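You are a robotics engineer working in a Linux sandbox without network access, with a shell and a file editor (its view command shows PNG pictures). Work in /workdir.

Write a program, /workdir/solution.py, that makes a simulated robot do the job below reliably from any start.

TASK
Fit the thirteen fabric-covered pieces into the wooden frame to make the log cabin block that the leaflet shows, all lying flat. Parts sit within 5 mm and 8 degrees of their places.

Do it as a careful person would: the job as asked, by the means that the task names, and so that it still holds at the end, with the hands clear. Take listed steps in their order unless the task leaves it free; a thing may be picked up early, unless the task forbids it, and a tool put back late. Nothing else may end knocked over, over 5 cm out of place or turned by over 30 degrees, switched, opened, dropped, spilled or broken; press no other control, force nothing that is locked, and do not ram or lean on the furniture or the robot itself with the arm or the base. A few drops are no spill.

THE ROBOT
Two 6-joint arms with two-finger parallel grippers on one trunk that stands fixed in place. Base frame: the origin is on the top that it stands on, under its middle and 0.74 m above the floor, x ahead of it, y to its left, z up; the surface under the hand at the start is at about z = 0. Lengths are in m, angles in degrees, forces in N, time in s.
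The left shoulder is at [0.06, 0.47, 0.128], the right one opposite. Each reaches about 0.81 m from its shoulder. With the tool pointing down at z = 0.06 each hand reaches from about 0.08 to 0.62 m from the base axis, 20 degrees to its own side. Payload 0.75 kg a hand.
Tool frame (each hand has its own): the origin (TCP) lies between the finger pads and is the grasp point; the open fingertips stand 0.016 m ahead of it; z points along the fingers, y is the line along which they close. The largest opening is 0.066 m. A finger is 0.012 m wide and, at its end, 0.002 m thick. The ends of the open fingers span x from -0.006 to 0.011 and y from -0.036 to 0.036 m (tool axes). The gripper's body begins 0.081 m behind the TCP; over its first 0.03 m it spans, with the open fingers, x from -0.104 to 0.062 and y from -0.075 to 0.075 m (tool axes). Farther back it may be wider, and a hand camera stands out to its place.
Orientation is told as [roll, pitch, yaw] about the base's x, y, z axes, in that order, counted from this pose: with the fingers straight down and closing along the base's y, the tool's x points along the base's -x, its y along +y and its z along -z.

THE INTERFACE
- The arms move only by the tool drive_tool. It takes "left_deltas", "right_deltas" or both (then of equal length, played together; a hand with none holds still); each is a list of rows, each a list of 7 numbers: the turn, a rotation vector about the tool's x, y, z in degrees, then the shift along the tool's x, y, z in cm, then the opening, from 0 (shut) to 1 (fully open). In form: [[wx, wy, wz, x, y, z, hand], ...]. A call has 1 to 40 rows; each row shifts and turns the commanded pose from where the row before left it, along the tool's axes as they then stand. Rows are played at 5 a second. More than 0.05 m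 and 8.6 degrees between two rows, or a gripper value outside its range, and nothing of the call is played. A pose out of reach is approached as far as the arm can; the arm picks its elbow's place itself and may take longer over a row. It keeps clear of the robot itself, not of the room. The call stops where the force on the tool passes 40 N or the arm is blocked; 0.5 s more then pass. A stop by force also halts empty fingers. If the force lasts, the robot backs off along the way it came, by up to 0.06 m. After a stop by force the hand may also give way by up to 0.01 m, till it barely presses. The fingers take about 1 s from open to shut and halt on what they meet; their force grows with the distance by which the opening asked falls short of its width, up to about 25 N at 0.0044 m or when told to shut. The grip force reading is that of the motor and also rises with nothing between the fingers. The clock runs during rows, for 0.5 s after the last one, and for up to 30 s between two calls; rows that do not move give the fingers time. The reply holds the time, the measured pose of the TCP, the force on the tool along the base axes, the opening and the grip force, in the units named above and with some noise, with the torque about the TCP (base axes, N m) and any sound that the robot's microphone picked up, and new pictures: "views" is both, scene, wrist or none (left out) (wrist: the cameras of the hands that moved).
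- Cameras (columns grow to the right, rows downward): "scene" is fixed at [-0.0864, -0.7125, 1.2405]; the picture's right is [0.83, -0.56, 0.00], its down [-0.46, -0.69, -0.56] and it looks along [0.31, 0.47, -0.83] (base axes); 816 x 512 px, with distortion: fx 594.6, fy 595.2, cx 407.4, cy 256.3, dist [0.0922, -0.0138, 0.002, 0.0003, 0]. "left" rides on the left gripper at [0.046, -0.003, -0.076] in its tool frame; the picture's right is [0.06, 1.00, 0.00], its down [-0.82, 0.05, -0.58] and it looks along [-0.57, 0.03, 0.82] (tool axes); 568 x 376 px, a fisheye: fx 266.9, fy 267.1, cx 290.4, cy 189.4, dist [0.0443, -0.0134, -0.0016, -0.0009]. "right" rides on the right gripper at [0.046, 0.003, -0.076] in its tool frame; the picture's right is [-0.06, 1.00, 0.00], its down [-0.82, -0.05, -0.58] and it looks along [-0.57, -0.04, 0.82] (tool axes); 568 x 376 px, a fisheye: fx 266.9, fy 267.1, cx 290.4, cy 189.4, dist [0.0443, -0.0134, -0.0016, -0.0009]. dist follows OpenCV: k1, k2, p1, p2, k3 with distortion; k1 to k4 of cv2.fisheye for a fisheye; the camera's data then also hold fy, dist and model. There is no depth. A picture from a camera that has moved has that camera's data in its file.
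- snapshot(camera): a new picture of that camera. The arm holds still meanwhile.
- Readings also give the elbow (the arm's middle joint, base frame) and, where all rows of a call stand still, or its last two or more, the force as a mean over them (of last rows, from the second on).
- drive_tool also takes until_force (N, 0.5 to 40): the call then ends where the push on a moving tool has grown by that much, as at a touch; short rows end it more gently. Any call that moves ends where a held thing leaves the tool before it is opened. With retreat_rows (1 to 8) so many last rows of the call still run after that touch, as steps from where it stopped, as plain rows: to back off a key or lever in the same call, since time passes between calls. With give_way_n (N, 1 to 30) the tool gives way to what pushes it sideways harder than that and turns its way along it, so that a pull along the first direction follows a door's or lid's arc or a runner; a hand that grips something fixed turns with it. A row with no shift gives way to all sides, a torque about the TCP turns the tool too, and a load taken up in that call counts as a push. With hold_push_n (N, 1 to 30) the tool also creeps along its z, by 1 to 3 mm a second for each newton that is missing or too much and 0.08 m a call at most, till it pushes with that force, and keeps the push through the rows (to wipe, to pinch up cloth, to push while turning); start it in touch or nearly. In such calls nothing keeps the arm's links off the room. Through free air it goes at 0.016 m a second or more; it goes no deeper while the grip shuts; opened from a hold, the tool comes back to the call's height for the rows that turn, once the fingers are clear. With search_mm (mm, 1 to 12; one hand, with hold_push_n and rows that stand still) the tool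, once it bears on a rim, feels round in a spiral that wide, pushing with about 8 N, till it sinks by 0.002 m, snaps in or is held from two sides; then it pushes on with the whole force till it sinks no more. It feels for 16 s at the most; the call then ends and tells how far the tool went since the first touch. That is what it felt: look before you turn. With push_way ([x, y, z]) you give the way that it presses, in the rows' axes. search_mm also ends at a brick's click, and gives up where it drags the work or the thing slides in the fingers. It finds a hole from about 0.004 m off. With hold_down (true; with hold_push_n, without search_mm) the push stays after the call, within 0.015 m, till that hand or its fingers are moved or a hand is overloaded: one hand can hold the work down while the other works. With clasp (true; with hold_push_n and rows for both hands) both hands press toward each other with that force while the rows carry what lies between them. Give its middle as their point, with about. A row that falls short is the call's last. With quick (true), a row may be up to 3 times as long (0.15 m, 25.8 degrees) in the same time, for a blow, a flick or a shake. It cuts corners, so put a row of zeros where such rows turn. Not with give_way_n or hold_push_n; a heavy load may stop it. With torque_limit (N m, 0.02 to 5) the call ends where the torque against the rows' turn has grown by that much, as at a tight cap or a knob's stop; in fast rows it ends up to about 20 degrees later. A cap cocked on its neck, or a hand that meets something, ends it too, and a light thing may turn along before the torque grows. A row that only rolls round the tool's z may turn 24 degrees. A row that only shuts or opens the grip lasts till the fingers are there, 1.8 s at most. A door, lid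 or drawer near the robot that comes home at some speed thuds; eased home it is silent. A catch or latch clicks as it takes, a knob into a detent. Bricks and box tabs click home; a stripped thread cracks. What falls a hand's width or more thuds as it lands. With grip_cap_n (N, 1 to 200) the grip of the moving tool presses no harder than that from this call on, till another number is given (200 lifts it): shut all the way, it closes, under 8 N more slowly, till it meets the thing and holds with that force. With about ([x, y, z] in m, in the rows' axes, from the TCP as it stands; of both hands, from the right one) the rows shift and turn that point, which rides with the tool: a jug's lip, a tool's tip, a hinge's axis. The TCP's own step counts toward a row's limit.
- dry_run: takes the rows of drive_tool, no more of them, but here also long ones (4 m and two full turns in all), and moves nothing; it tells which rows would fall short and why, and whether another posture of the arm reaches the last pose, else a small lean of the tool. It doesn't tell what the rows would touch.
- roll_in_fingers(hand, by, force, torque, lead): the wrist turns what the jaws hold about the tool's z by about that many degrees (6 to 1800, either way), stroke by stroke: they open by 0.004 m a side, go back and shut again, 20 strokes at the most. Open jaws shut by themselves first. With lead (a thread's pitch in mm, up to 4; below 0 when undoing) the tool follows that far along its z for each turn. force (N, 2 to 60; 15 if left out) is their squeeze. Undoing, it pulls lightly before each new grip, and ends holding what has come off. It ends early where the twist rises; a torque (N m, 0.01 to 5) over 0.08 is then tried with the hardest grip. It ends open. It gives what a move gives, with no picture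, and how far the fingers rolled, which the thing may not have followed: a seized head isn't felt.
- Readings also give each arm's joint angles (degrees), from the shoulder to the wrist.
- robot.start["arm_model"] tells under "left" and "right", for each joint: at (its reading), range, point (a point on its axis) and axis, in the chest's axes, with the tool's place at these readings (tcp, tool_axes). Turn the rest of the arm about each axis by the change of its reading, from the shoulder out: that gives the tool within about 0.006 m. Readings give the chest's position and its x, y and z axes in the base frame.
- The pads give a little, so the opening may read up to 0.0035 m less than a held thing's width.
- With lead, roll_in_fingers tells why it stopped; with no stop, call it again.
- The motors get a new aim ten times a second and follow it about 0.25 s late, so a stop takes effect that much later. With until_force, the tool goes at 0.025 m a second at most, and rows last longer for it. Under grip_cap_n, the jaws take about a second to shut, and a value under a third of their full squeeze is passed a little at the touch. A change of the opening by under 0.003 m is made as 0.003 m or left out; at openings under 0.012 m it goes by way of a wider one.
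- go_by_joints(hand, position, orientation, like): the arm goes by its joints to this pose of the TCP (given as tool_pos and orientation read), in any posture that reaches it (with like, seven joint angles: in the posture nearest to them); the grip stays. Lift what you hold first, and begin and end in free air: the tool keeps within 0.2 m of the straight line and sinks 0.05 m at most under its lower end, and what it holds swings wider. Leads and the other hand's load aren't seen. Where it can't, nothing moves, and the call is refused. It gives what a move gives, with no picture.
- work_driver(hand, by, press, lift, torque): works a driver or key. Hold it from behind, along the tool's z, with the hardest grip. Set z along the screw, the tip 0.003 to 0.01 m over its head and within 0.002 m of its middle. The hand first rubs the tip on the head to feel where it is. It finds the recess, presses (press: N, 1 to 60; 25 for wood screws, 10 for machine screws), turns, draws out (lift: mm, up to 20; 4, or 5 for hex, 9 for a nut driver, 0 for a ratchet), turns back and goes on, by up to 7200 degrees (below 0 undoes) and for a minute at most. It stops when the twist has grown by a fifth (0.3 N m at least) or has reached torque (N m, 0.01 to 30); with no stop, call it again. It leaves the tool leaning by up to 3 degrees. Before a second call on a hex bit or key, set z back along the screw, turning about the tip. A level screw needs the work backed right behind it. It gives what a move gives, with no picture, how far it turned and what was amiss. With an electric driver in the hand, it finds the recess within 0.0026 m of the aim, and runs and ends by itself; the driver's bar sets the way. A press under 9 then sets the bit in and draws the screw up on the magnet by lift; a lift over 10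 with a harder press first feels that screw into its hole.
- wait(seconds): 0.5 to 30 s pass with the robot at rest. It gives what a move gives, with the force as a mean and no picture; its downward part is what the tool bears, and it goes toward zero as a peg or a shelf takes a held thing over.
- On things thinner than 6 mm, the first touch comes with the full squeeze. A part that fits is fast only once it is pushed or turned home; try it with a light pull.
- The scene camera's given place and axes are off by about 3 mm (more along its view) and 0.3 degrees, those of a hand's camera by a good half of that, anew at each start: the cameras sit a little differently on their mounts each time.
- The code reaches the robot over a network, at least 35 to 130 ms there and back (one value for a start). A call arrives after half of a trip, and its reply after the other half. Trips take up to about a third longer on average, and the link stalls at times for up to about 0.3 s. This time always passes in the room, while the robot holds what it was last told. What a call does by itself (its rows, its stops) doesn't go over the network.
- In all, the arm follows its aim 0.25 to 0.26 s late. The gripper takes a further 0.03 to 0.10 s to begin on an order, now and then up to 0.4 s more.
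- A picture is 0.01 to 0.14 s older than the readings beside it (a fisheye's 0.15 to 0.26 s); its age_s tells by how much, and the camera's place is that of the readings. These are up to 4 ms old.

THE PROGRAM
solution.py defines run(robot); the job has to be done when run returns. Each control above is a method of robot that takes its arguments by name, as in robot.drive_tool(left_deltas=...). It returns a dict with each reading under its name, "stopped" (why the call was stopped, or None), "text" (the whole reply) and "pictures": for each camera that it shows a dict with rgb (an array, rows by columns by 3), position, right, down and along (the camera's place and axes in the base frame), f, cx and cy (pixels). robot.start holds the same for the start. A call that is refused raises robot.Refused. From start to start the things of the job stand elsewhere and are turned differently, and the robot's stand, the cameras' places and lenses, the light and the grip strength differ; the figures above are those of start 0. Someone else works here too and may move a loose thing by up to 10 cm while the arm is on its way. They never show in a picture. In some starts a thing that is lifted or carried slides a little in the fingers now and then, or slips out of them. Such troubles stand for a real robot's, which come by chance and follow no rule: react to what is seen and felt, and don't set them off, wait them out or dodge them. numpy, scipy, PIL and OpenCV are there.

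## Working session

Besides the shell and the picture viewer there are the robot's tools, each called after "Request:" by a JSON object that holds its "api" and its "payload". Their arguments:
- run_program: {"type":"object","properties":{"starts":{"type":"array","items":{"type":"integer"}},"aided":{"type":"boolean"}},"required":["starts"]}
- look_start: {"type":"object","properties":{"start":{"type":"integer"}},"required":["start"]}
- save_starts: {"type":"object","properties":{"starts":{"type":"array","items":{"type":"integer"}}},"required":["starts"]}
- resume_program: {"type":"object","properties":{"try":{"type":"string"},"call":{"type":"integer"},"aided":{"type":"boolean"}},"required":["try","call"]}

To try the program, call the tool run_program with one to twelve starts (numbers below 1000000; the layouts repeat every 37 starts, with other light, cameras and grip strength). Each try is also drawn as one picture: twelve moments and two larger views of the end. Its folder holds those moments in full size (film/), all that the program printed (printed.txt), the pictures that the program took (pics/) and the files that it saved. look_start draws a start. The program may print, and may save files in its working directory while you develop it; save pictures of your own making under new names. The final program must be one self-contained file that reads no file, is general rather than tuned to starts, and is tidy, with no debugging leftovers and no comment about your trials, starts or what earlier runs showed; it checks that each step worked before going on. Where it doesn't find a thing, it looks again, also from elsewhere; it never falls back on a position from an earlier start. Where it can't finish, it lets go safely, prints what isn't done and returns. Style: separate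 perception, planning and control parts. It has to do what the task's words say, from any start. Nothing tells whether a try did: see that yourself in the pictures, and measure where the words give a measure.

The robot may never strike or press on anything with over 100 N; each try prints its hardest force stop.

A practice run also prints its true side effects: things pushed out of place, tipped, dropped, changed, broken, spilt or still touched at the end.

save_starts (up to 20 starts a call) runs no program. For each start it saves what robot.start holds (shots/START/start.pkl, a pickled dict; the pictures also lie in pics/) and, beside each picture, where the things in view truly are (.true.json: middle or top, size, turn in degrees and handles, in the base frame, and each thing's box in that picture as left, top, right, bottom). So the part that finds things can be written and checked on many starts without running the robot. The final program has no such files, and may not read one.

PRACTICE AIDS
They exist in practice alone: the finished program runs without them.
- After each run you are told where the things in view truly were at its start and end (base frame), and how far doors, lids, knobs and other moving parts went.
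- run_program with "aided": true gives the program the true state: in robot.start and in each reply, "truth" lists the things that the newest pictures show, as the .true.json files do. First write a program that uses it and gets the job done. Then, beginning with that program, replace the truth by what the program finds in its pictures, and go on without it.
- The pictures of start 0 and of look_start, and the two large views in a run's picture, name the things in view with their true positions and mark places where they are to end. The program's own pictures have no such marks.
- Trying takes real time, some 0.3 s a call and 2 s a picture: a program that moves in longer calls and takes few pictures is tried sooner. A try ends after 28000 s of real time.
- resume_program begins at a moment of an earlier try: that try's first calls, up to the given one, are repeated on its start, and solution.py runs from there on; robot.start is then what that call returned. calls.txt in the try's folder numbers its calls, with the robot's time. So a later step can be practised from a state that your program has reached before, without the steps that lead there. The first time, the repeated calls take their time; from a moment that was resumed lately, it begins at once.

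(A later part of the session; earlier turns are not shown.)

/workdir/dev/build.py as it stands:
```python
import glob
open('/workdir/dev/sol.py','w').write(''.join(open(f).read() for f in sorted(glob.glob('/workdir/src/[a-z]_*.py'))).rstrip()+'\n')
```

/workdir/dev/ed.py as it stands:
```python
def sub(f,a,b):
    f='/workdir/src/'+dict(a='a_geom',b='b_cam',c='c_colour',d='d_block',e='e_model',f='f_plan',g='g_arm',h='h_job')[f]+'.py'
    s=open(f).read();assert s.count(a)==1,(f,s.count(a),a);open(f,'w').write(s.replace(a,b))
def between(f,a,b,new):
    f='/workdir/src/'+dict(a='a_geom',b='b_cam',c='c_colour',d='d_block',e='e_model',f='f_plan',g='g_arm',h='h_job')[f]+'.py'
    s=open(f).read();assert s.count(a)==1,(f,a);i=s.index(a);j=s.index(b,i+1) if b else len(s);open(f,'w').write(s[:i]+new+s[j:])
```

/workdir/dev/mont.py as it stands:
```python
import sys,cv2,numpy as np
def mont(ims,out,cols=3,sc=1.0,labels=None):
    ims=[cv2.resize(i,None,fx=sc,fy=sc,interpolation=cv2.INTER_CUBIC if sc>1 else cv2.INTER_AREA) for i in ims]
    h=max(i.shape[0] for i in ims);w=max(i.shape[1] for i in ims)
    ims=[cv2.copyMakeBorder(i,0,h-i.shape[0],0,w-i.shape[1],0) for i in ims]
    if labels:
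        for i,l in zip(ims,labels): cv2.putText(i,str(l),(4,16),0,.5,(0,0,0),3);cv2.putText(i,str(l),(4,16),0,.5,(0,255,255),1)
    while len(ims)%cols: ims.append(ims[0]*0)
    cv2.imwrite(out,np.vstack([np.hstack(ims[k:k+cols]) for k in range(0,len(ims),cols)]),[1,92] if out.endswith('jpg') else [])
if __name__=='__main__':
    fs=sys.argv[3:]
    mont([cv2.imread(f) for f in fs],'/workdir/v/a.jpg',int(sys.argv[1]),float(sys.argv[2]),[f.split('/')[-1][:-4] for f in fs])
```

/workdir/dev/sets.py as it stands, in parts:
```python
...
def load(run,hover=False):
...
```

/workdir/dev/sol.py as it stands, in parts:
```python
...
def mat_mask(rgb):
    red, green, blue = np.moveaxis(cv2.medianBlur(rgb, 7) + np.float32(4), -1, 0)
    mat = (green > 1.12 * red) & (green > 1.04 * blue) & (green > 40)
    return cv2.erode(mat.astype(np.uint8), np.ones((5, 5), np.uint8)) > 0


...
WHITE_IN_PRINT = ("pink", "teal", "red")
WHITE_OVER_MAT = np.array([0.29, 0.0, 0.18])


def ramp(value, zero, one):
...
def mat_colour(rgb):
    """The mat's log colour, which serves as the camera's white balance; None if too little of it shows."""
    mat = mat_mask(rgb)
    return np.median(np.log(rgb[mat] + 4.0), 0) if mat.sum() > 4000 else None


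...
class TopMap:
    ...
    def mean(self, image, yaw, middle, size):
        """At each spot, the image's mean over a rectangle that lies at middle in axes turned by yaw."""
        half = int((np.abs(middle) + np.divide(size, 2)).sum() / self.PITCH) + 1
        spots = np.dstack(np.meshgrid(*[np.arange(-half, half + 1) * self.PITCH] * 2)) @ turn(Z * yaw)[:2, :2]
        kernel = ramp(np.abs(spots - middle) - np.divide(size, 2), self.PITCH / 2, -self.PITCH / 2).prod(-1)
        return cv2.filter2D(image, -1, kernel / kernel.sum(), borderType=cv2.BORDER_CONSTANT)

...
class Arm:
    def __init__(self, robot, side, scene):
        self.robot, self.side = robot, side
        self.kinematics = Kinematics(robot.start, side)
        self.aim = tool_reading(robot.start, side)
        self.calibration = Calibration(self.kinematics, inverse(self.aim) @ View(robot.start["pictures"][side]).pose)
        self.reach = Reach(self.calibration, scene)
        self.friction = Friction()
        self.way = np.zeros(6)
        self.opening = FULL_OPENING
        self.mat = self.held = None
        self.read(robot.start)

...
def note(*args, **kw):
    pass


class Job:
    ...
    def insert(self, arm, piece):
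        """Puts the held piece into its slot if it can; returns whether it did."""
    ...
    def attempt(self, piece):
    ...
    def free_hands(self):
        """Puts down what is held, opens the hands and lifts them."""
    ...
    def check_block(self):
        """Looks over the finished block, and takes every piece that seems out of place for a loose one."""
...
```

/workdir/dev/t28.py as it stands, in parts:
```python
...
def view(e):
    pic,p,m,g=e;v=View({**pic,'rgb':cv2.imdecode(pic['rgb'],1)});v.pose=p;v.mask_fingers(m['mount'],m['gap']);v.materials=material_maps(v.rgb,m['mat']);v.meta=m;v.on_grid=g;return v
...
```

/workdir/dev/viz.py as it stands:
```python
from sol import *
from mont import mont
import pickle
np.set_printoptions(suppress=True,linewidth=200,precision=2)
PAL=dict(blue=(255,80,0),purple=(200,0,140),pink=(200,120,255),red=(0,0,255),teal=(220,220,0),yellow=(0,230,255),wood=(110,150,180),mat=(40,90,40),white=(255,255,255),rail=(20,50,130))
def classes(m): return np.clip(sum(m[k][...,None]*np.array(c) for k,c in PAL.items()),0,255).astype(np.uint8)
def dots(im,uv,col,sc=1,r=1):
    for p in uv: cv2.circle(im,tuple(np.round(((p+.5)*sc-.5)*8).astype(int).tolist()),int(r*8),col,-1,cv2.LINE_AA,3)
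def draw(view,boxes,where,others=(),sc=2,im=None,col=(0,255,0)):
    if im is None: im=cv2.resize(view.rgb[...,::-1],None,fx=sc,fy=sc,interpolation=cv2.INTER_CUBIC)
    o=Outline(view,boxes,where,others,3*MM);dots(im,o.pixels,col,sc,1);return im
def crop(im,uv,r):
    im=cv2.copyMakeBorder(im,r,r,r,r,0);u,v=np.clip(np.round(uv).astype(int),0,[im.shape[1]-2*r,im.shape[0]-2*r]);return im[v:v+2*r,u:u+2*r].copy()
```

```bash
cd /workdir/dev; python3 -c "
import json;d=json.load(open('/workdir/shots/13/pics/000_right.true.json'));print(str(d)[:900])"; cat rec.py replay.py sets.py; cat t18.py | head -40
```

```text
{'time_s': 0.0, 'things': [{'name': 'block frame', 'centre': [0.348, 0.069, 0.01], 'size': [0.211, 0.211, 0.02], 'yaw': -84.0, 'tilt': 0, 'foot_top_z': [0.0, 0.02], 'box': [316, 20, 491, 207]}, {'name': 'fabric square', 'centre': [0.197, 0.089, 0.01], 'size': [0.025, 0.025, 0.02], 'yaw': 154.0, 'tilt': 0, 'foot_top_z': [0.0, 0.02], 'box': [405, -4, 442, 29]}, {'name': 'fabric square', 'centre': [0.461, -0.095, 0.014], 'size': [0.025, 0.025, 0.02], 'yaw': 112.0, 'tilt': 24, 'foot_top_z': [-0.001, 0.028], 'box': [283, 194, 304, 217]}, {'name': 'short fabric log', 'centre': [0.175, 0.223, 0.01], 'size': [0.05, 0.025, 0.02], 'yaw': -159.0, 'tilt': 0, 'foot_top_z': [0.0, 0.02], 'box': [483, -18, 525, 38]}, {'name': 'short fabric log', 'centre': [0.319, -0.3, 0.016], 'size': [0.05, 0.025, 0.02], 'yaw': -88.0, 'tilt': 0, 'foot_top_z': [0.006, 0.026], 'box': [122, 118, 161, 144]}, {'name': 'shor
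"""Recording proxy and offline replay."""
import pickle,numpy as np,cv2,zlib
def pack(r):
    r=dict(r)
    if r.get('pictures'):
        r['pictures']={k:{**p,'rgb':cv2.imencode('.png',np.ascontiguousarray(p['rgb']))[1]} for k,p in r['pictures'].items()}
    return r
def unpack(r):
    r=dict(r)
    if r.get('pictures'):
        r['pictures']={k:{**p,'rgb':cv2.imdecode(p['rgb'],1)} for k,p in r['pictures'].items()}
    return r
class Rec:
    def __init__(s,robot):
        s.robot=robot;s.start=robot.start;s.Refused=robot.Refused;s.f=open('log.pkl','wb');pickle.dump(('start',{},pack(s.start)),s.f);s.n=0;s.last=s.start
    def __getattr__(s,name):
        def call(**kw):
            s.n+=1
            try: r=getattr(s.robot,name)(**kw)
            except s.Refused as e:
                pickle.dump((name,kw,str(e)),s.f);s.f.flush();raise
            pickle.dump((name,kw,pack(r)),s.f);s.f.flush()
            if 'clock' in r: s.last=r
            if r.get('truth'): s.truth=r['truth']
            return r
        return call
def calls(run):
    with open(f'/workdir/runs/{run}/log.pkl','rb') as f:
        while True:
            try: yield pickle.load(f)
            except EOFError: return
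class End(BaseException): pass
class Replay:
    class Refused(Exception): pass
    def __init__(s,run):
        s.it=calls(run);s.start=unpack(next(s.it)[2]);s.n=0;s.last=s.start
    def __getattr__(s,name):
        def call(**kw):
            s.n+=1
            try: n,k,r=next(s.it)
            except StopIteration: raise End('log ends')
            if n!=name: raise End(f'diverged at {s.n}: {name} vs {n}')
            if isinstance(r,str): raise s.Refused(r)
            if 'clock' in r: s.last=r
            if r.get('truth'): s.truth=r['truth']
            return unpack(r)
        return call
import sys,rec,wrap,sol,os
os.makedirs('/workdir/v/replay',exist_ok=True)
r=rec.Replay(sys.argv[1]);wrap.hook(r,'/workdir/v/replay',len(sys.argv)>2,sys.stdout)
try: sol.run(r)
except rec.End as e: print(e)
from viz import *
D=pickle.load(open('/workdir/v/sets.pkl','rb'))
def load(run,hover=False):
    T,E=D[run];out=[];mat={}
    off={s:np.mean([(e['tool']-e['read'])[:3,3] for e in E if e['side']==s],0)*[1,1,0] for s in('left','right')}
    k=np.round((off['left']-off['right'])/GRID_PITCH)*GRID_PITCH
    for e in E:
        tag=e['tag'] if e['tag']=='start' else e['tag'][0]
        if tag=='hover' and not hover: continue
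        v=View({**e['pic'],'rgb':cv2.imdecode(e['pic']['rgb'],1)});v.mask_fingers(inverse(e['tool'])@v.pose,.066)
        m=mat_colour(v.rgb);mat[e['side']]=m if m is not None else mat[e['side']];v.materials=material_maps(v.rgb,mat[e['side']])
        if e['side']=='right': v.pose=shifted(v.pose,k)
        v.side=e['side'];v.tag=e['tag'];out.append(v)
    return T,out,(off['left']+off['right']+k)/2
# lying fit accuracy: survey views (3 best) and hover + best survey view
from sets import *
import sys,os
rng=np.random.default_rng(1);R=[]
for run in list(D)[int(sys.argv[1])::2]:
    T,V,off=load(run,True);S=[v for v in V if isinstance(v.tag,str)]
    F=find_frame(S);t=[t for t in T if 'frame' in t['name']][0];off=(F[:3,3]-t['centre'])*[1,1,0]
    for h in V:
        if isinstance(h.tag,str): continue
        t=h.tag[1];n=round(t['size'][0]/CELL);w=flat_pose(*(t['centre']+off),t['yaw']*DEG)
        P=h.project(transform(w,(rng.random((200,3))-.5)*[n*CELL-.008,.016,0]+[0,0,.01]))[None]
        ps=[p for p in log_cabin() if p.cells==n];p=max(ps,key=lambda p:sample(h.materials[p.fabric],P).mean()*(.12 if p.fabric=='white' else 1))
        for mode,views in(('survey',best_views(S,w,3)),('hover',[h]+best_views(S,w,1))):
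            g=at_height(nudged(w,np.r_[rng.normal(0,.003,2),0,0,0,rng.normal(0,3*DEG) if n>1 else rng.random()*2]),.013)
            f=fit_lying(views,p,g);e=w[:3,:3].T@(f.pose[:3,3]-w[:3,3])*1000;y=wrapped(yaw_of(f.pose)-yaw_of(w),np.pi/2)/DEG
            R.append((mode,run,str(p),*e,y,f.quality))
            if mode=='hover' and (np.abs(e).max()>3 or abs(y)>6 or f.quality<.6):
                print(run,p,e,'%.0f q%.2f tilt %d'%(y,f.quality,t['tilt']))
                cv2.imwrite('../v/bad_%s_%s%d.jpg'%(run[4:],p.fabric,n),np.hstack([crop(draw(v,[p.box],f.pose),v.project(w[:3,3])*2,120) for v in views]))
for mode in('survey','hover'):
    A=np.abs([r[3:] for r in R if r[0]==mode]);print(mode,np.median(A,0),np.percentile(A,90,0),A.max(0),(A[:,:3].max(1)>4).sum(),A[:,4].min())
```

```bash
cd /workdir/dev; rm -f ../v/a.jpg; cat > t70.py <<'E'
# wash-out per start: the rail's / floor's colour
import cv2,numpy as np,sol,glob,os,json,pickle
from mont import mont
rows=[]
for d in glob.glob('/workdir/shots/*'):
    o=[]
    for s in ('left','right'):
        im=cv2.imread(d+'/pics/000_%s.png'%s)[...,::-1].copy();mat=sol.mat_colour(im)
        T=json.load(open(d+'/pics/000_%s.true.json'%s))['things']
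        l=np.log(cv2.medianBlur(im,5)+4.)-mat-sol.WHITE_OVER_MAT;sat=np.hypot(l[...,0]-l[...,1],l[...,2]-l[...,1])
        b=[t['box'] for t in T if 'board' in t['name']];m=np.zeros(sat.shape,bool)
        for x0,y0,x1,y1 in b: m[max(0,y0):max(0,y1),max(0,x0):max(0,x1)]=1
        m&=(l.mean(-1)>0)&~sol.mat_mask(im)
        o+=[np.percentile(sat[m],30) if m.sum()>500 else 1,*np.exp(mat)-4]
    rows.append((min(o[0],o[4]),os.path.basename(d),o))
rows.sort()
for r in rows[:12]+rows[-3:]: print('%.2f'%r[0],r[1],int(r[1])%37,np.round(r[2],2))
print(np.round([r[0] for r in rows],2))
dark=sorted(rows,key=lambda r:min(r[2][2],r[2][6]))[:3]
mont([cv2.imread('/workdir/shots/%s/pics/000_%s.png'%(r[1],'left' if r[2][0]<r[2][4] else 'right')) for r in rows[:9]+dark],'/workdir/v/a.jpg',4,.6,[r[1] for r in rows[:9]+dark])
E
python3 t70.py
```

```text
Traceback (most recent call last):
  File "/workdir/dev/t70.py", line 11, in <module>
    b=[t['box'] for t in T if 'board' in t['name']];m=np.zeros(sat.shape,bool)
       ~^^^^^^^
KeyError: 'box'
```

View /workdir/v/a.jpg

```text
The path /workdir/v/a.jpg does not exist. Please provide a valid path.
```

```bash
cd /workdir/dev; sed -i "s/if 'board' in t\['name'\]\]/if 'board' in t['name'] and 'box' in t]/" t70.py; python3 t70.py
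```

```text
Traceback (most recent call last):
  File "/workdir/dev/t70.py", line 10, in <module>
    l=np.log(cv2.medianBlur(im,5)+4.)-mat-sol.WHITE_OVER_MAT;sat=np.hypot(l[...,0]-l[...,1],l[...,2]-l[...,1])
      ~~~~~~~~~~~~~~~~~~~~~~~~~~~~~~~^~~~
TypeError: unsupported operand type(s) for -: 'float' and 'NoneType'
```

View /workdir/v/a.jpg

```text
The path /workdir/v/a.jpg does not exist. Please provide a valid path.
```

```bash
cd /workdir/dev; sed -i "s/        T=json.load/        if mat is None: print('NO MAT',d,s,sol.mat_mask(im).sum());o+=[0,0,0,0];continue\n        T=json.load/" t70.py; python3 t70.py
```

```text
NO MAT /workdir/shots/2037 right 3860
0.00 2037 2 [  0.27 108.   150.   138.     0.     0.     0.     0.  ]
0.06 2058 23 [1.50e-01 1.40e+02 1.80e+02 1.52e+02 6.00e-02 1.54e+02 1.99e+02 1.70e+02]
0.06 13 13 [1.90e-01 1.39e+02 1.79e+02 1.51e+02 6.00e-02 1.66e+02 2.12e+02 1.82e+02]
0.06 21 21 [6.00e-02 1.58e+02 2.01e+02 1.72e+02 2.10e-01 1.21e+02 1.54e+02 1.27e+02]
0.07 2017 19 [7.00e-02 1.47e+02 1.91e+02 1.66e+02 2.30e-01 1.21e+02 1.55e+02 1.29e+02]
0.09 1033 34 [1.40e-01 1.27e+02 1.71e+02 1.53e+02 9.00e-02 1.32e+02 1.84e+02 1.67e+02]
0.09 2040 5 [9.00e-02 1.49e+02 1.91e+02 1.63e+02 2.00e-01 1.11e+02 1.39e+02 1.15e+02]
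0.09 0 0 [9.00e-02 1.43e+02 1.87e+02 1.66e+02 2.10e-01 1.19e+02 1.64e+02 1.48e+02]
0.09 22 22 [9.00e-02 1.23e+02 1.64e+02 1.39e+02 2.30e-01 1.03e+02 1.36e+02 1.13e+02]
0.09 2013 15 [2.00e-01 1.14e+02 1.50e+02 1.25e+02 9.00e-02 1.44e+02 1.88e+02 1.57e+02]
0.10 2030 32 [1.00e-01 1.50e+02 1.87e+02 1.49e+02 1.70e-01 1.40e+02 1.71e+02 1.34e+02]
0.10 2023 25 [1.00e-01 1.52e+02 1.97e+02 1.70e+02 1.00e+00 1.10e+02 1.50e+02 1.29e+02]
0.27 2035 0 [  0.27  98.   138.   123.     0.28  89.   119.   106.  ]
0.28 29 29 [  0.28  91.   127.   113.     0.29  83.   113.    98.  ]
0.29 2027 29 [  0.29  92.   136.   122.     0.29  89.   125.   111.  ]
[0.   0.06 0.06 0.06 0.07 0.09 0.09 0.09 0.09 0.09 0.1  0.1  0.1  0.11
 0.14 0.14 0.14 0.15 0.15 0.15 0.15 0.15 0.15 0.16 0.16 0.17 0.17 0.17
 0.17 0.17 0.18 0.18 0.18 0.18 0.18 0.18 0.18 0.18 0.18 0.18 0.19 0.19
 0.19 0.19 0.19 0.19 0.19 0.19 0.2  0.2  0.2  0.2  0.2  0.2  0.2  0.21
 0.21 0.21 0.21 0.21 0.21 0.21 0.21 0.22 0.22 0.22 0.22 0.22 0.22 0.22
 0.22 0.22 0.22 0.22 0.22 0.23 0.23 0.23 0.23 0.23 0.23 0.23 0.23 0.23
 0.23 0.23 0.23 0.23 0.23 0.23 0.24 0.24 0.24 0.24 0.24 0.24 0.24 0.24
 0.24 0.24 0.25 0.25 0.25 0.25 0.25 0.25 0.25 0.26 0.26 0.26 0.26 0.27
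 0.27 0.27 0.27 0.28 0.29]
```

View /workdir/v/a.jpg

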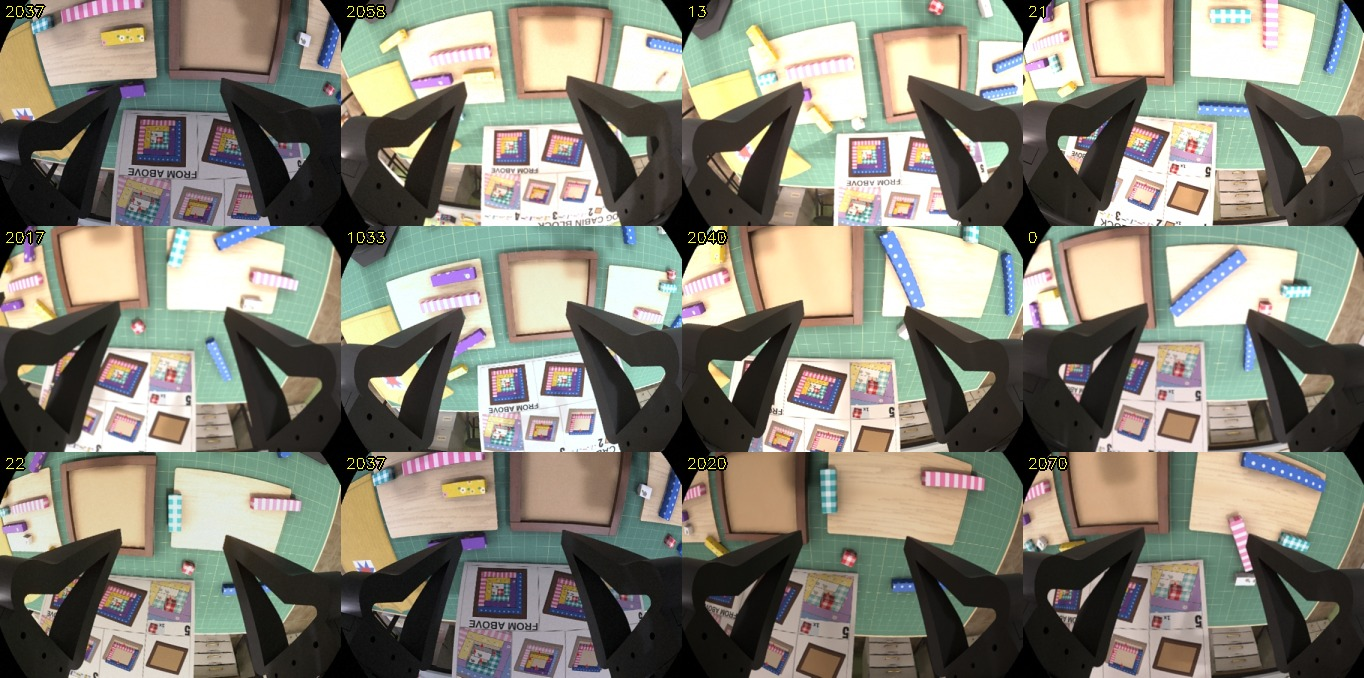

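```bash
cd /workdir/dev; cat > t71.py <<'E'
import cv2,numpy as np,sol,glob,os
R=[]
for d in glob.glob('/workdir/shots/*'):
    for s in ('left','right'):
        im=cv2.imread(d+'/pics/000_%s.png'%s)[...,::-1].copy()
        l=np.log(cv2.medianBlur(im,7)+np.float32(4));rg,bg=l[...,0]-l[...,1],l[...,2]-l[...,1]
        m=(rg<-.11)&(bg<.08)&(l[...,1]>np.log(40));m=cv2.erode(m.astype(np.uint8),np.ones((5,5),np.uint8))>0
        R.append((np.median(rg[m]),np.median(bg[m]),*np.percentile(bg[m],[5,95]),*np.percentile(rg[m],[5,95]),m.sum(),sol.mat_mask(im).sum(),int(os.path.basename(d))))
R=np.array(R);np.set_printoptions(precision=2,suppress=True,linewidth=150)
print(np.percentile(R,[0,2,10,50,90,98,100],axis=0))
print(R[np.argsort(-R[:,1])[:8]]);print(R[np.argsort(-R[:,0])[:5]])
E
python3 t71.py; grep -n "mat_mask\|mat_colour" ../src/*.py
```

```text
[[   -0.37    -0.28    -0.29    -0.25    -0.39    -0.32  8588.    3860.       0.  ]
 [   -0.34    -0.25    -0.26    -0.22    -0.36    -0.29 17798.94 16221.42     2.  ]
 [   -0.31    -0.22    -0.23    -0.2     -0.33    -0.27 20953.   20013.      11.3 ]
 [   -0.27    -0.16    -0.18    -0.14    -0.29    -0.23 31421.5  30775.5   2020.  ]
 [   -0.22    -0.11    -0.13    -0.08    -0.24    -0.19 39558.7  39146.7   2066.7 ]
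 [   -0.2     -0.09    -0.1     -0.03    -0.22    -0.16 50059.36 49639.36  2076.  ]
 [   -0.17    -0.04    -0.06    -0.02    -0.19    -0.14 53692.   53354.    2078.  ]]
[[   -0.34    -0.04    -0.06    -0.02    -0.36    -0.29 20350.    3860.    2037.  ]
 [   -0.34    -0.07    -0.08    -0.04    -0.36    -0.29 30596.   25814.       9.  ]
 [   -0.33    -0.08    -0.09    -0.06    -0.35    -0.29 35144.   34223.      24.  ]
 [   -0.32    -0.08    -0.09    -0.07    -0.33    -0.28 48984.   47973.    2037.  ]
 [   -0.36    -0.08    -0.1     -0.07    -0.37    -0.31 35337.   33931.    2002.  ]
 [   -0.32    -0.09    -0.11    -0.08    -0.34    -0.29 46921.   45909.    1033.  ]
 [   -0.28    -0.09    -0.1     -0.08    -0.29    -0.25 33784.   32664.    2038.  ]
 [   -0.32    -0.09    -0.11    -0.08    -0.35    -0.27 38561.   37158.       5.  ]]
[[   -0.17    -0.23    -0.24    -0.21    -0.19    -0.14 32985.   32250.      23.  ]
 [   -0.18    -0.22    -0.23    -0.2     -0.2     -0.15 37937.   37598.      27.  ]
 [   -0.19    -0.24    -0.27    -0.22    -0.21    -0.15 30195.   29774.    2030.  ]
 [   -0.19    -0.21    -0.23    -0.2     -0.21    -0.16 29243.   28942.    2042.  ]
 [   -0.2     -0.24    -0.26    -0.2     -0.22    -0.16 18101.   17506.    2075.  ]]
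../src/b_cam.py:57:def mat_mask(rgb):
../src/b_cam.py:73:    ridge = mat_mask(rgb) & (across < -0.004) & (np.abs(along) < -0.4 * across) & (np.abs(crest).max(-1) <= 0.5)
../src/c_colour.py:17:def mat_colour(rgb):
../src/c_colour.py:19:    mat = mat_mask(rgb)
../src/g_arm.py:69:        mat = mat_colour(view.rgb) if view.on_grid or self.mat is None else None
```

```bash
cd /workdir/dev; cat > e73.py <<'E'
from ed import *
sub('b','mat = (green > 1.12 * red) & (green > 1.04 * blue) & (green > 40)','mat = (green ** 2 > 1.3 * red * blue) & (green > 1.1 * red) & (green > 0.96 * blue) & (green > 40)')
sub('c','WHITE_OVER_MAT = np.array([0.29, 0.0, 0.18])\n','WHITE_OVER_MAT = np.array([0.29, 0.0, 0.18])\nUSUAL_MAT = np.log([115, 150, 128])\n')
sub('g','        self.mat = self.held = None\n','        self.mat, self.held = USUAL_MAT, None\n')
sub('g','if view.on_grid or self.mat is None else None','if view.on_grid else None')
E
python3 e73.py; python3 build.py; python3 t71.py | head -8; cat >> wrap.py <<'E'
def impatient(tries=3):
    """Practice only: fewer tries a piece, and on with the next one."""
    def fit(self,piece):
        self.in_work=piece
        for _ in range(tries+3):
            try: self.free_hands();self.attempt(piece)
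            except sol.Trouble as t:
                sol.print(f"Trying again with the {piece}: {t}.");sol.note("trouble",piece=str(piece),why=str(t));piece.troubles=getattr(piece,'troubles',0)+1
                if piece.troubles>=tries: break
            if piece.fitted: break
        return True
    def build(self):
        for p in self.scene.loose: self.fit(p)
        if not self.scene.loose: self.check_block()
    sol.Job.fit=fit;sol.Job.build=build
E
cp sol.py ../v/sol_023.py; cat > ../solution.py <<'E'
import sys; sys.path.insert(0,'/workdir/dev'); import wrap
def run(robot):
    wrap.impatient(2); wrap.run(robot)
E
```

```text
[[   -0.37    -0.28    -0.29    -0.25    -0.39    -0.32  8588.    8649.       0.  ]
 [   -0.34    -0.25    -0.26    -0.22    -0.36    -0.29 17798.94 16708.84     2.  ]
 [   -0.31    -0.22    -0.23    -0.2     -0.33    -0.27 20953.   20173.4     11.3 ]
 [   -0.27    -0.16    -0.18    -0.14    -0.29    -0.23 31421.5  30958.    2020.  ]
 [   -0.22    -0.11    -0.13    -0.08    -0.24    -0.19 39558.7  39192.2   2066.7 ]
 [   -0.2     -0.09    -0.1     -0.03    -0.22    -0.16 50059.36 49742.82  2076.  ]
 [   -0.17    -0.04    -0.06    -0.02    -0.19    -0.14 53692.   53362.    2078.  ]]
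[[   -0.34    -0.04    -0.06    -0.02    -0.36    -0.29 20350.   18445.    2037.  ]
```

Request:
{"api": "run_program", "payload": {"starts": [2058,13,2017,1033,2040,2013,2030,2023,2037,1004], "aided": true}}

```text
start 2058: the program ran to its end; ended at 1666 s after 913 calls; force stops 0; side effects: none; picture: runs/027_start2058/film.png
truly, at the start (base frame, m): block frame middle [0.33, -0.04, 0.01], turned -90.0 degrees; fabric square middle [0.179, 0.012, 0.01], turned 19.0 degrees; fabric square middle [0.468, 0.146, 0.01], turned -27.0 degrees; short fabric log middle [0.388, 0.277, 0.016], turned 142.0 degrees; short fabric log middle [0.49, -0.333, 0.01], turned 111.0 degrees; short fabric log middle [0.346, 0.461, 0.01], turned 163.0 degrees; short fabric log middle [0.364, -0.231, 0.016], turned -90.0 degrees; long fabric log middle [0.234, -0.442, 0.016], turned -81.0 degrees; long fabric log middle [0.149, -0.158, 0.01], turned 55.0 degrees; long fabric log middle [0.363, -0.365, 0.016], turned -90.0 degrees; long fabric log middle [0.112, 0.158, 0.01], turned 30.0 degrees; long fabric log middle [0.308, -0.268, 0.016], turned -90.0 degrees; long fabric log middle [0.524, 0.274, 0.01], turned 51.0 degrees; long fabric log middle [0.284, 0.265, 0.016], turned -90.0 degrees; small design board middle [0.34, 0.235, 0.003], turned -90.0 degrees; large design board middle [0.336, -0.31, 0.003], turned -90.0 degrees
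truly, at the end (base frame, m): block frame middle [0.378, -0.058, 0.01], turned -90.0 degrees; fabric square middle [0.379, -0.058, 0.02], turned 179.0 degrees; fabric square middle [0.378, -0.084, 0.02], turned -90.0 degrees; short fabric log middle [0.352, -0.07, 0.02], turned 89.0 degrees; short fabric log middle [0.365, -0.031, 0.02], turned 180.0 degrees; short fabric log middle [0.404, -0.057, 0.02], turned -90.0 degrees; short fabric log middle [0.377, -0.108, 0.02], turned 180.0 degrees; long fabric log middle [0.327, -0.07, 0.02], turned -90.0 degrees; long fabric log middle [0.366, -0.007, 0.02], turned 180.0 degrees; long fabric log middle [0.429, -0.058, 0.02], turned -90.0 degrees; long fabric log middle [0.378, -0.133, 0.02], turned 0.0 degrees; long fabric log middle [0.302, -0.07, 0.02], turned -90.0 degrees; long fabric log middle [0.366, 0.018, 0.02], turned 180.0 degrees; long fabric log middle [0.453, -0.058, 0.02], turned -90.0 degrees; large design board middle [0.336, -0.31, 0.003], turned -90.0 degrees; small design board middle [0.34, 0.235, 0.003], turned -90.0 degrees

start 13: the program ran to its end; ended at 2045 s after 1111 calls; force stops 0; side effects: cabin log3 is still touched; picture: runs/027_start13/film.png
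truly, at the start (base frame, m): block frame middle [0.348, 0.069, 0.01], turned -84.0 degrees; fabric square middle [0.197, 0.089, 0.01], turned 154.0 degrees; fabric square middle [0.461, -0.095, 0.014], turned 112.0 degrees; short fabric log middle [0.175, 0.223, 0.01], turned -159.0 degrees; short fabric log middle [0.319, -0.3, 0.016], turned -88.0 degrees; short fabric log middle [0.326, 0.513, 0.013], turned 94.0 degrees; short fabric log middle [0.44, -0.188, 0.016], turned -152.0 degrees; long fabric log middle [0.238, -0.289, 0.016], turned -154.0 degrees; long fabric log middle [0.088, -0.161, 0.01], turned -42.0 degrees; long fabric log middle [0.373, -0.26, 0.016], turned -88.0 degrees; long fabric log middle [0.515, 0.399, 0.01], turned 29.0 degrees; long fabric log middle [0.314, -0.165, 0.016], turned -88.0 degrees; long fabric log middle [0.394, 0.314, 0.016], turned -84.0 degrees; long fabric log middle [0.299, 0.351, 0.016], turned 109.0 degrees; small design board middle [0.334, 0.35, 0.003], turned -84.0 degrees; large design board middle [0.343, -0.206, 0.003], turned -88.0 degrees
truly, at the end (base frame, m): block frame middle [0.347, 0.066, 0.01], turned -84.0 degrees; fabric square middle [0.197, 0.089, 0.01], turned 154.0 degrees; fabric square middle [0.463, -0.096, 0.014], turned 111.0 degrees; short fabric log middle [0.175, 0.223, 0.01], turned -159.0 degrees; short fabric log middle [0.346, 0.08, 0.067], turned 5.0 degrees; short fabric log middle [0.345, 0.054, 0.02], turned -81.0 degrees; short fabric log middle [0.442, -0.188, 0.016], turned -153.0 degrees; long fabric log middle [0.3, 0.048, 0.02], turned -84.0 degrees; long fabric log middle [0.329, 0.113, 0.02], turned 5.0 degrees; long fabric log middle [0.398, 0.071, 0.02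], turned -84.0 degrees; long fabric log middle [0.356, -0.009, 0.02], turned -174.0 degrees; long fabric log middle [0.274, 0.045, 0.02], turned -84.0 degrees; long fabric log middle [0.327, 0.138, 0.02], turned -174.0 degrees; long fabric log middle [0.422, 0.074, 0.02], turned 96.0 degrees; log cabin leaflet middle [0.602, 0.05, 0.133], turned -93.0 degrees; small design board middle [0.334, 0.35, 0.003], turned -84.0 degrees

start 2017: the program ran to its end; ended at 1078 s after 611 calls; force stops 0; side effects: none; picture: runs/027_start2017/film.png
truly, at the start (base frame, m): block frame middle [0.311, -0.035, 0.01], turned -85.0 degrees; fabric square middle [0.459, 0.053, 0.01], turned 123.0 degrees; fabric square middle [0.464, -0.12, 0.01], turned 122.0 degrees; short fabric log middle [0.382, 0.309, 0.016], turned -89.0 degrees; short fabric log middle [0.497, -0.304, 0.013], turned 44.0 degrees; short fabric log middle [0.282, 0.136, 0.016], turned 169.0 degrees; short fabric log middle [0.422, -0.21, 0.016], turned 47.0 degrees; long fabric log middle [0.246, -0.368, 0.015], turned 42.0 degrees; long fabric log middle [0.23, -0.23, 0.015], turned 177.0 degrees; long fabric log middle [0.393, -0.37, 0.016], turned -87.0 degrees; long fabric log middle [0.318, 0.355, 0.016], turned 92.0 degrees; long fabric log middle [0.333, -0.276, 0.016], turned -87.0 degrees; long fabric log middle [0.551, 0.267, 0.01], turned 32.0 degrees; long fabric log middle [0.221, 0.283, 0.015], turned 123.0 degrees; large design board middle [0.363, -0.316, 0.003], turned -87.0 degrees; small design board middle [0.323, 0.245, 0.003], turned -87.0 degrees
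truly, at the end (base frame, m): block frame middle [0.314, -0.033, 0.01], turned -86.0 degrees; fabric square middle [0.315, -0.032, 0.02], turned -176.0 degrees; fabric square middle [0.316, -0.059, 0.02], turned 4.0 degrees; short fabric log middle [0.289, -0.047, 0.02], turned 94.0 degrees; short fabric log middle [0.299, -0.008, 0.02], turned 4.0 degrees; short fabric log middle [0.34, -0.03, 0.02], turned 94.0 degrees; short fabric log middle [0.319, -0.084, 0.02], turned -176.0 degrees; long fabric log middle [0.265, -0.05, 0.02], turned 94.0 degrees; long fabric log middle [0.298, 0.017, 0.02], turned -176.0 degrees; long fabric log middle [0.365, -0.029, 0.02], turned -86.0 degrees; long fabric log middle [0.32, -0.108, 0.02], turned 4.0 degrees; long fabric log middle [0.24, -0.051, 0.02], turned -86.0 degrees; long fabric log middle [0.296, 0.041, 0.02], turned -176.0 degrees; long fabric log middle [0.39, -0.028, 0.02], turned 94.0 degrees; large design board middle [0.363, -0.316, 0.003], turned -87.0 degrees; small design board middle [0.323, 0.245, 0.003], turned -87.0 degrees

start 1033: the program ran to its end; ended at 3032 s after 1668 calls; force stops 1, the hardest at 40 N; side effects: cabin log0 is still touched; picture: runs/027_start1033/film.png
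truly, at the start (base frame, m): block frame middle [0.33, -0.04, 0.01], turned -90.0 degrees; fabric square middle [0.258, 0.339, 0.016], turned 18.0 degrees; fabric square middle [0.112, -0.126, 0.01], turned -137.0 degrees; short fabric log middle [0.129, 0.297, 0.01], turned -70.0 degrees; short fabric log middle [0.354, -0.27, 0.016], turned 102.0 degrees; short fabric log middle [0.298, 0.332, 0.016], turned 90.0 degrees; short fabric log middle [0.528, -0.32, 0.01], turned -66.0 degrees; long fabric log middle [0.109, -0.246, 0.01], turned 98.0 degrees; long fabric log middle [0.256, -0.248, 0.016], turned -90.0 degrees; long fabric log middle [0.428, -0.262, 0.016], turned 117.0 degrees; long fabric log middle [0.389, 0.271, 0.016], turned 81.0 degrees; long fabric log middle [0.312, -0.273, 0.016], turned -90.0 degrees; long fabric log middle [0.465, 0.428, 0.01], turned -34.0 degrees; long fabric log middle [0.111, 0.147, 0.01], turned -169.0 degrees; small design board middle [0.34, 0.235, 0.003], turned -90.0 degrees; log cabin leaflet middle [0.597, -0.033, 0.133], turned -87.0 degrees
truly, at the end (base frame, m): block frame middle [0.331, -0.039, 0.01], turned -90.0 degrees; fabric square middle [0.203, -0.167, 0.022], turned -31.0 degrees; fabric square middle [0.327, -0.077, 0.02], turned -84.0 degrees; short fabric log middle [0.129, 0.297, 0.01], turned -70.0 degrees; short fabric log middle [0.18, -0.112, 0.01], turned 180.0 degrees; short fabric log middle [0.358, -0.039, 0.02], turned -90.0 degrees; short fabric log middle [0.528, -0.32, 0.01], turned -66.0 degrees; long fabric log middle [0.281, -0.052, 0.02], turned 90.0 degrees; long fabric log middle [0.319, 0.011, 0.02], turned 0.0 degrees; long fabric log middle [0.382, -0.038, 0.02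], turned 90.0 degrees; long fabric log middle [0.331, -0.114, 0.02], turned 0.0 degrees; long fabric log middle [0.256, -0.051, 0.02], turned -90.0 degrees; long fabric log middle [0.319, 0.037, 0.02], turned 180.0 degrees; long fabric log middle [0.407, -0.039, 0.02], turned -90.0 degrees; large design board middle [0.34, -0.315, 0.003], turned -90.0 degrees; small design board middle [0.34, 0.235, 0.003], turned -90.0 degrees

start 2040: the program ran to its end; ended at 1876 s after 999 calls; force stops 2, the hardest at 40 N; side effects: none; picture: runs/027_start2040/film.png
truly, at the start (base frame, m): block frame middle [0.33, 0.06, 0.01], turned -90.0 degrees; fabric square middle [0.095, -0.014, 0.01], turned 133.0 degrees; fabric square middle [0.469, -0.033, 0.01], turned 122.0 degrees; short fabric log middle [0.449, 0.266, 0.013], turned 143.0 degrees; short fabric log middle [0.312, -0.307, 0.016], turned -90.0 degrees; short fabric log middle [0.221, 0.367, 0.013], turned 179.0 degrees; short fabric log middle [0.465, -0.21, 0.015], turned 162.0 degrees; long fabric log middle [0.233, -0.098, 0.016], turned -17.0 degrees; long fabric log middle [0.147, -0.146, 0.01], turned -84.0 degrees; long fabric log middle [0.368, -0.27, 0.016], turned -90.0 degrees; long fabric log middle [0.107, 0.282, 0.01], turned 147.0 degrees; long fabric log middle [0.312, -0.173, 0.016], turned -90.0 degrees; long fabric log middle [0.334, 0.237, 0.016], turned -150.0 degrees; long fabric log middle [0.33, 0.536, 0.01], turned -148.0 degrees; large design board middle [0.34, -0.215, 0.003], turned -90.0 degrees; small design board middle [0.34, 0.335, 0.003], turned -90.0 degrees
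truly, at the end (base frame, m): block frame middle [0.335, 0.059, 0.01], turned -91.0 degrees; fabric square middle [0.095, -0.014, 0.01], turned 133.0 degrees; fabric square middle [0.469, -0.033, 0.01], turned 122.0 degrees; short fabric log middle [0.449, 0.266, 0.013], turned 143.0 degrees; short fabric log middle [0.317, -0.303, 0.016], turned -91.0 degrees; short fabric log middle [0.221, 0.367, 0.013], turned 179.0 degrees; short fabric log middle [0.381, -0.117, 0.016], turned 180.0 degrees; long fabric log middle [0.462, 0.182, 0.01], turned -61.0 degrees; long fabric log middle [0.186, 0.087, 0.01], turned 60.0 degrees; long fabric log middle [0.329, 0.028, 0.02], turned 51.0 degrees; long fabric log middle [0.055, 0.294, 0.01], turned 147.0 degrees; long fabric log middle [0.259, 0.049, 0.02], turned -91.0 degrees; long fabric log middle [0.324, 0.135, 0.02], turned 179.0 degrees; long fabric log middle [0.41, 0.058, 0.02], turned 89.0 degrees; small design board middle [0.34, 0.335, 0.003], turned -90.0 degrees; yellow t-shirt middle [0.521, -0.522, -0.001], its own corners (two of the hem, then the upper outer ends) [[0.289, -0.359, 0.002], [0.289, -0.692, 0.002], [0.633, -0.704, -0.087], [0.636, -0.273, 0.003]], the middle of its top edge [0.724, -0.525, 0.002], 100% lying open

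start 2013: the program ran to its end; ended at 1681 s after 989 calls; force stops 0; side effects: cabin log3 is still touched; picture: runs/027_start2013/film.png
truly, at the start (base frame, m): block frame middle [0.33, -0.04, 0.01], turned -90.0 degrees; fabric square middle [0.467, -0.111, 0.01], turned -13.0 degrees; fabric square middle [0.509, -0.337, 0.01], turned 109.0 degrees; short fabric log middle [0.449, 0.353, 0.016], turned -143.0 degrees; short fabric log middle [0.345, -0.249, 0.016], turned -179.0 degrees; short fabric log middle [0.17, 0.111, 0.01], turned 114.0 degrees; short fabric log middle [0.429, -0.273, 0.016], turned -99.0 degrees; long fabric log middle [0.222, -0.335, 0.015], turned 27.0 degrees; long fabric log middle [0.212, -0.266, 0.014], turned -169.0 degrees; long fabric log middle [0.375, -0.36, 0.016], turned -89.0 degrees; long fabric log middle [0.078, 0.211, 0.01], turned 121.0 degrees; long fabric log middle [0.118, -0.13, 0.01], turned -80.0 degrees; long fabric log middle [0.425, 0.21, 0.016], turned 117.0 degrees; long fabric log middle [0.284, 0.264, 0.016], turned -105.0 degrees; small design board middle [0.349, 0.25, 0.003], turned -99.0 degrees; large design board middle [0.346, -0.305, 0.003], turned -89.0 degrees
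truly, at the end (base frame, m): block frame middle [0.334, -0.038, 0.01], turned -90.0 degrees; fabric square middle [0.467, -0.111, 0.01], turned -13.0 degrees; fabric square middle [0.509, -0.337, 0.01], turned 109.0 degrees; short fabric log middle [0.449, 0.353, 0.016], turned -143.0 degrees; short fabric log middle [0.324, -0.026, 0.044], turned 180.0 degrees; short fabric log middle [0.32, -0.055, 0.02], turned 91.0 degrees; short fabric log middle [0.429, -0.273, 0.016], turned -99.0 degrees; long fabric log middle [0.283, -0.051, 0.02], turned 90.0 degrees; long fabric log middle [0.32, 0.012, 0.02], turned 1.0 degrees; long fabric log middle [0.384, -0.037, 0.02], turned -90.0 degrees; long fabric log middle [0.333, -0.113, 0.02], turned 0.0 degrees; long fabric log middle [0.258, -0.051, 0.02], turned -90.0 degrees; long fabric log middle [0.32, 0.037, 0.02], turned 0.0 degrees; long fabric log middle [0.409, -0.037, 0.02], turned 90.0 degrees; log cabin leaflet middle [0.6, -0.054, 0.133], turned -89.0 degrees; small design board middle [0.349, 0.25, 0.003], turned -99.0 degrees

start 2030: the program did not end by itself; ended at 162 s after 89 calls; force stops 0; side effects: none; picture: runs/027_start2030/film.png
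truly, at the start (base frame, m): block frame middle [0.328, -0.053, 0.01], turned -89.0 degrees; fabric square middle [0.393, 0.266, 0.016], turned -160.0 degrees; fabric square middle [0.465, 0.025, 0.01], turned -92.0 degrees; short fabric log middle [0.464, 0.154, 0.01], turned 106.0 degrees; short fabric log middle [0.339, -0.406, 0.016], turned -88.0 degrees; short fabric log middle [0.465, 0.41, 0.01], turned 15.0 degrees; short fabric log middle [0.143, -0.115, 0.01], turned -120.0 degrees; long fabric log middle [0.251, -0.473, 0.014], turned 63.0 degrees; long fabric log middle [0.177, -0.26, 0.01], turned 89.0 degrees; long fabric log middle [0.483, -0.324, 0.015], turned 16.0 degrees; long fabric log middle [0.502, 0.275, 0.01], turned -88.0 degrees; long fabric log middle [0.334, -0.271, 0.016], turned -88.0 degrees; long fabric log middle [0.186, 0.187, 0.01], turned -99.0 degrees; long fabric log middle [0.087, 0.186, 0.01], turned 118.0 degrees; small design board middle [0.34, 0.235, 0.003], turned -90.0 degrees; large design board middle [0.364, -0.313, 0.003], turned -88.0 degrees
truly, at the end (base frame, m): block frame middle [0.328, -0.053, 0.01], turned -89.0 degrees; fabric square middle [0.465, 0.025, 0.01], turned -92.0 degrees; short fabric log middle [0.464, 0.154, 0.01], turned 106.0 degrees; short fabric log middle [0.339, -0.406, 0.016], turned -88.0 degrees; short fabric log middle [0.465, 0.41, 0.01], turned 15.0 degrees; short fabric log middle [0.143, -0.115, 0.01], turned -120.0 degrees; long fabric log middle [0.251, -0.473, 0.014], turned 63.0 degrees; long fabric log middle [0.177, -0.26, 0.01], turned 89.0 degrees; long fabric log middle [0.483, -0.324, 0.015], turned 16.0 degrees; long fabric log middle [0.502, 0.275, 0.01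], turned -88.0 degrees; long fabric log middle [0.334, -0.271, 0.016], turned -88.0 degrees; long fabric log middle [0.186, 0.187, 0.01], turned -99.0 degrees; long fabric log middle [0.087, 0.186, 0.01], turned 118.0 degrees; large design board middle [0.364, -0.313, 0.003], turned -88.0 degrees; yellow t-shirt middle [0.521, -0.622, -0.001], its own corners (two of the hem, then the upper outer ends) [[0.289, -0.459, 0.002], [0.289, -0.792, 0.002], [0.633, -0.804, -0.087], [0.636, -0.373, 0.003]], the middle of its top edge [0.724, -0.625, 0.002], 100% lying open; small design board middle [0.34, 0.235, 0.003], turned -90.0 degrees

start 2023: the program ran to its end; ended at 1137 s after 644 calls; force stops 0; side effects: none; picture: runs/027_start2023/film.png
truly, at the start (base frame, m): block frame middle [0.298, 0.116, 0.01], turned -90.0 degrees; fabric square middle [0.398, 0.257, 0.01], turned 106.0 degrees; fabric square middle [0.271, -0.021, 0.013], turned -119.0 degrees; short fabric log middle [0.189, 0.645, 0.01], turned -150.0 degrees; short fabric log middle [0.245, -0.143, 0.016], turned 167.0 degrees; short fabric log middle [0.328, 0.308, 0.016], turned 163.0 degrees; short fabric log middle [0.345, -0.05, 0.016], turned 83.0 degrees; long fabric log middle [0.163, -0.261, 0.015], turned 30.0 degrees; long fabric log middle [0.065, -0.129, 0.01], turned -66.0 degrees; long fabric log middle [0.311, -0.22, 0.016], turned -92.0 degrees; long fabric log middle [0.463, 0.478, 0.01], turned 77.0 degrees; long fabric log middle [0.434, -0.133, 0.014], turned 178.0 degrees; long fabric log middle [0.188, 0.398, 0.01], turned 90.0 degrees; long fabric log middle [0.234, 0.415, 0.016], turned -90.0 degrees; yellow t-shirt middle [0.471,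 -0.472, -0.001], its own corners (two of the hem, then the upper outer ends) [[0.24, -0.308, 0.002], [0.24, -0.642, 0.002], [0.584, -0.654, -0.087], [0.586, -0.223, 0.003]], the middle of its top edge [0.674, -0.475, 0.002], 100% lying open; small design board middle [0.29, 0.385, 0.003], turned -90.0 degrees
truly, at the end (base frame, m): block frame middle [0.3, 0.116, 0.01], turned -90.0 degrees; fabric square middle [0.301, 0.116, 0.02], turned 0.0 degrees; fabric square middle [0.3, 0.09, 0.02], turned 0.0 degrees; short fabric log middle [0.273, 0.104, 0.02], turned 90.0 degrees; short fabric log middle [0.287, 0.142, 0.02], turned 180.0 degrees; short fabric log middle [0.326, 0.115, 0.02], turned 90.0 degrees; short fabric log middle [0.299, 0.065, 0.02], turned 180.0 degrees; long fabric log middle [0.249, 0.104, 0.02], turned 90.0 degrees; long fabric log middle [0.287, 0.167, 0.02], turned 0.0 degrees; long fabric log middle [0.35, 0.115, 0.02], turned -90.0 degrees; long fabric log middle [0.3, 0.04, 0.02], turned 180.0 degrees; long fabric log middle [0.224, 0.104, 0.02], turned -90.0 degrees; long fabric log middle [0.287, 0.191, 0.02], turned 180.0 degrees; long fabric log middle [0.375, 0.115, 0.02], turned -90.0 degrees; small design board middle [0.29, 0.385, 0.003], turned -90.0 degrees; yellow t-shirt middle [0.471, -0.472, -0.001], its own corners (two of the hem, then the upper outer ends) [[0.24, -0.308, 0.002], [0.24, -0.642, 0.002], [0.584, -0.654, -0.087], [0.586, -0.223, 0.003]], the middle of its top edge [0.674, -0.475, 0.002], 100% lying open

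start 2037: the program ran to its end; ended at 1167 s after 655 calls; force stops 0; side effects: none; picture: runs/027_start2037/film.png
truly, at the start (base frame, m): block frame middle [0.298, -0.002, 0.01], turned -92.0 degrees; fabric square middle [0.413, 0.296, 0.01], turned -19.0 degrees; fabric square middle [0.307, 0.153, 0.013], turned -96.0 degrees; short fabric log middle [0.218, 0.401, 0.016], turned -22.0 degrees; short fabric log middle [0.262, -0.357, 0.016], turned -90.0 degrees; short fabric log middle [0.204, 0.316, 0.016], turned -71.0 degrees; short fabric log middle [0.318, -0.185, 0.016], turned -90.0 degrees; long fabric log middle [0.008, -0.287, 0.01], turned -88.0 degrees; long fabric log middle [0.172, -0.216, 0.015], turned 116.0 degrees; long fabric log middle [0.426, -0.222, 0.01], turned 94.0 degrees; long fabric log middle [0.157, 0.167, 0.01], turned 95.0 degrees; long fabric log middle [0.262, -0.223, 0.016], turned -90.0 degrees; long fabric log middle [0.281, 0.241, 0.016], turned -8.0 degrees; long fabric log middle [0.467, 0.435, 0.01], turned -118.0 degrees; small design board middle [0.283, 0.294, 0.003], turned -88.0 degrees; large design board middle [0.29, -0.265, 0.003], turned -90.0 degrees
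truly, at the end (base frame, m): block frame middle [0.299, -0.003, 0.01], turned -92.0 degrees; fabric square middle [0.3, -0.003, 0.02], turned 1.0 degrees; fabric square middle [0.299, -0.029, 0.02], turned 178.0 degrees; short fabric log middle [0.272, -0.014, 0.02], turned -92.0 degrees; short fabric log middle [0.286, 0.023, 0.02], turned -2.0 degrees; short fabric log middle [0.325, -0.003, 0.02], turned -92.0 degrees; short fabric log middle [0.298, -0.054, 0.02], turned -2.0 degrees; long fabric log middle [0.248, -0.014, 0.02], turned -92.0 degrees; long fabric log middle [0.289, 0.048, 0.02], turned -2.0 degrees; long fabric log middle [0.35, -0.005, 0.02], turned 88.0 degrees; long fabric log middle [0.297, -0.078, 0.02], turned 178.0 degrees; long fabric log middle [0.223, -0.013, 0.02], turned -92.0 degrees; long fabric log middle [0.29, 0.073, 0.02], turned -2.0 degrees; long fabric log middle [0.374, -0.006, 0.02], turned 88.0 degrees; small design board middle [0.283, 0.294, 0.003], turned -88.0 degrees; yellow t-shirt middle [0.471, -0.572, -0.001], its own corners (two of the hem, then the upper outer ends) [[0.239, -0.409, 0.002], [0.239, -0.742, 0.002], [0.583, -0.754, -0.087], [0.586, -0.323, 0.003]], the middle of its top edge [0.674, -0.575, 0.002], 100% lying open
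truly, parts that move: brown carton left top flap turns from 90 (shut) to 0 (open) degrees: 0 at the start, 0 to 0 on the way, 0 at the end

start 1004: the program ran to its end; ended at 1140 s after 654 calls; force stops 0; side effects: none; picture: runs/027_start1004/film.png
truly, at the start (base frame, m): block frame middle [0.33, 0.06, 0.01], turned -90.0 degrees; fabric square middle [0.095, -0.014, 0.01], turned 133.0 degrees; fabric square middle [0.469, -0.033, 0.01], turned 122.0 degrees; short fabric log middle [0.449, 0.266, 0.013], turned 143.0 degrees; short fabric log middle [0.312, -0.307, 0.016], turned -90.0 degrees; short fabric log middle [0.221, 0.367, 0.013], turned 179.0 degrees; short fabric log middle [0.465, -0.21, 0.015], turned 162.0 degrees; long fabric log middle [0.233, -0.098, 0.016], turned -17.0 degrees; long fabric log middle [0.147, -0.146, 0.01], turned -84.0 degrees; long fabric log middle [0.368, -0.27, 0.016], turned -90.0 degrees; long fabric log middle [0.107, 0.282, 0.01], turned 147.0 degrees; long fabric log middle [0.312, -0.173, 0.016], turned -90.0 degrees; long fabric log middle [0.334, 0.237, 0.016], turned -150.0 degrees; long fabric log middle [0.33, 0.536, 0.01], turned -148.0 degrees; large design board middle [0.34, -0.215, 0.003], turned -90.0 degrees; small design board middle [0.34, 0.335, 0.003], turned -90.0 degrees
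truly, at the end (base frame, m): block frame middle [0.331, 0.06, 0.01], turned -90.0 degrees; fabric square middle [0.331, 0.059, 0.02], turned 91.0 degrees; fabric square middle [0.33, 0.034, 0.02], turned -180.0 degrees; short fabric log middle [0.305, 0.049, 0.02], turned 90.0 degrees; short fabric log middle [0.318, 0.087, 0.02], turned 180.0 degrees; short fabric log middle [0.357, 0.06, 0.02], turned 90.0 degrees; short fabric log middle [0.332, 0.01, 0.02], turned 180.0 degrees; long fabric log middle [0.28, 0.048, 0.02], turned -90.0 degrees; long fabric log middle [0.318, 0.111, 0.02], turned 0.0 degrees; long fabric log middle [0.382, 0.061, 0.02], turned -90.0 degrees; long fabric log middle [0.331, -0.015, 0.02], turned 0.0 degrees; long fabric log middle [0.255, 0.048, 0.02], turned -90.0 degrees; long fabric log middle [0.319, 0.136, 0.02], turned 180.0 degrees; long fabric log middle [0.406, 0.06, 0.02], turned 90.0 degrees; small design board middle [0.34, 0.335, 0.003], turned -90.0 degrees; yellow t-shirt middle [0.521, -0.522, -0.001], its own corners (two of the hem, then the upper outer ends) [[0.289, -0.359, 0.002], [0.289, -0.692, 0.002], [0.633, -0.704, -0.087], [0.636, -0.273, 0.003]], the middle of its top edge [0.724, -0.525, 0.002], 100% lying open
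```

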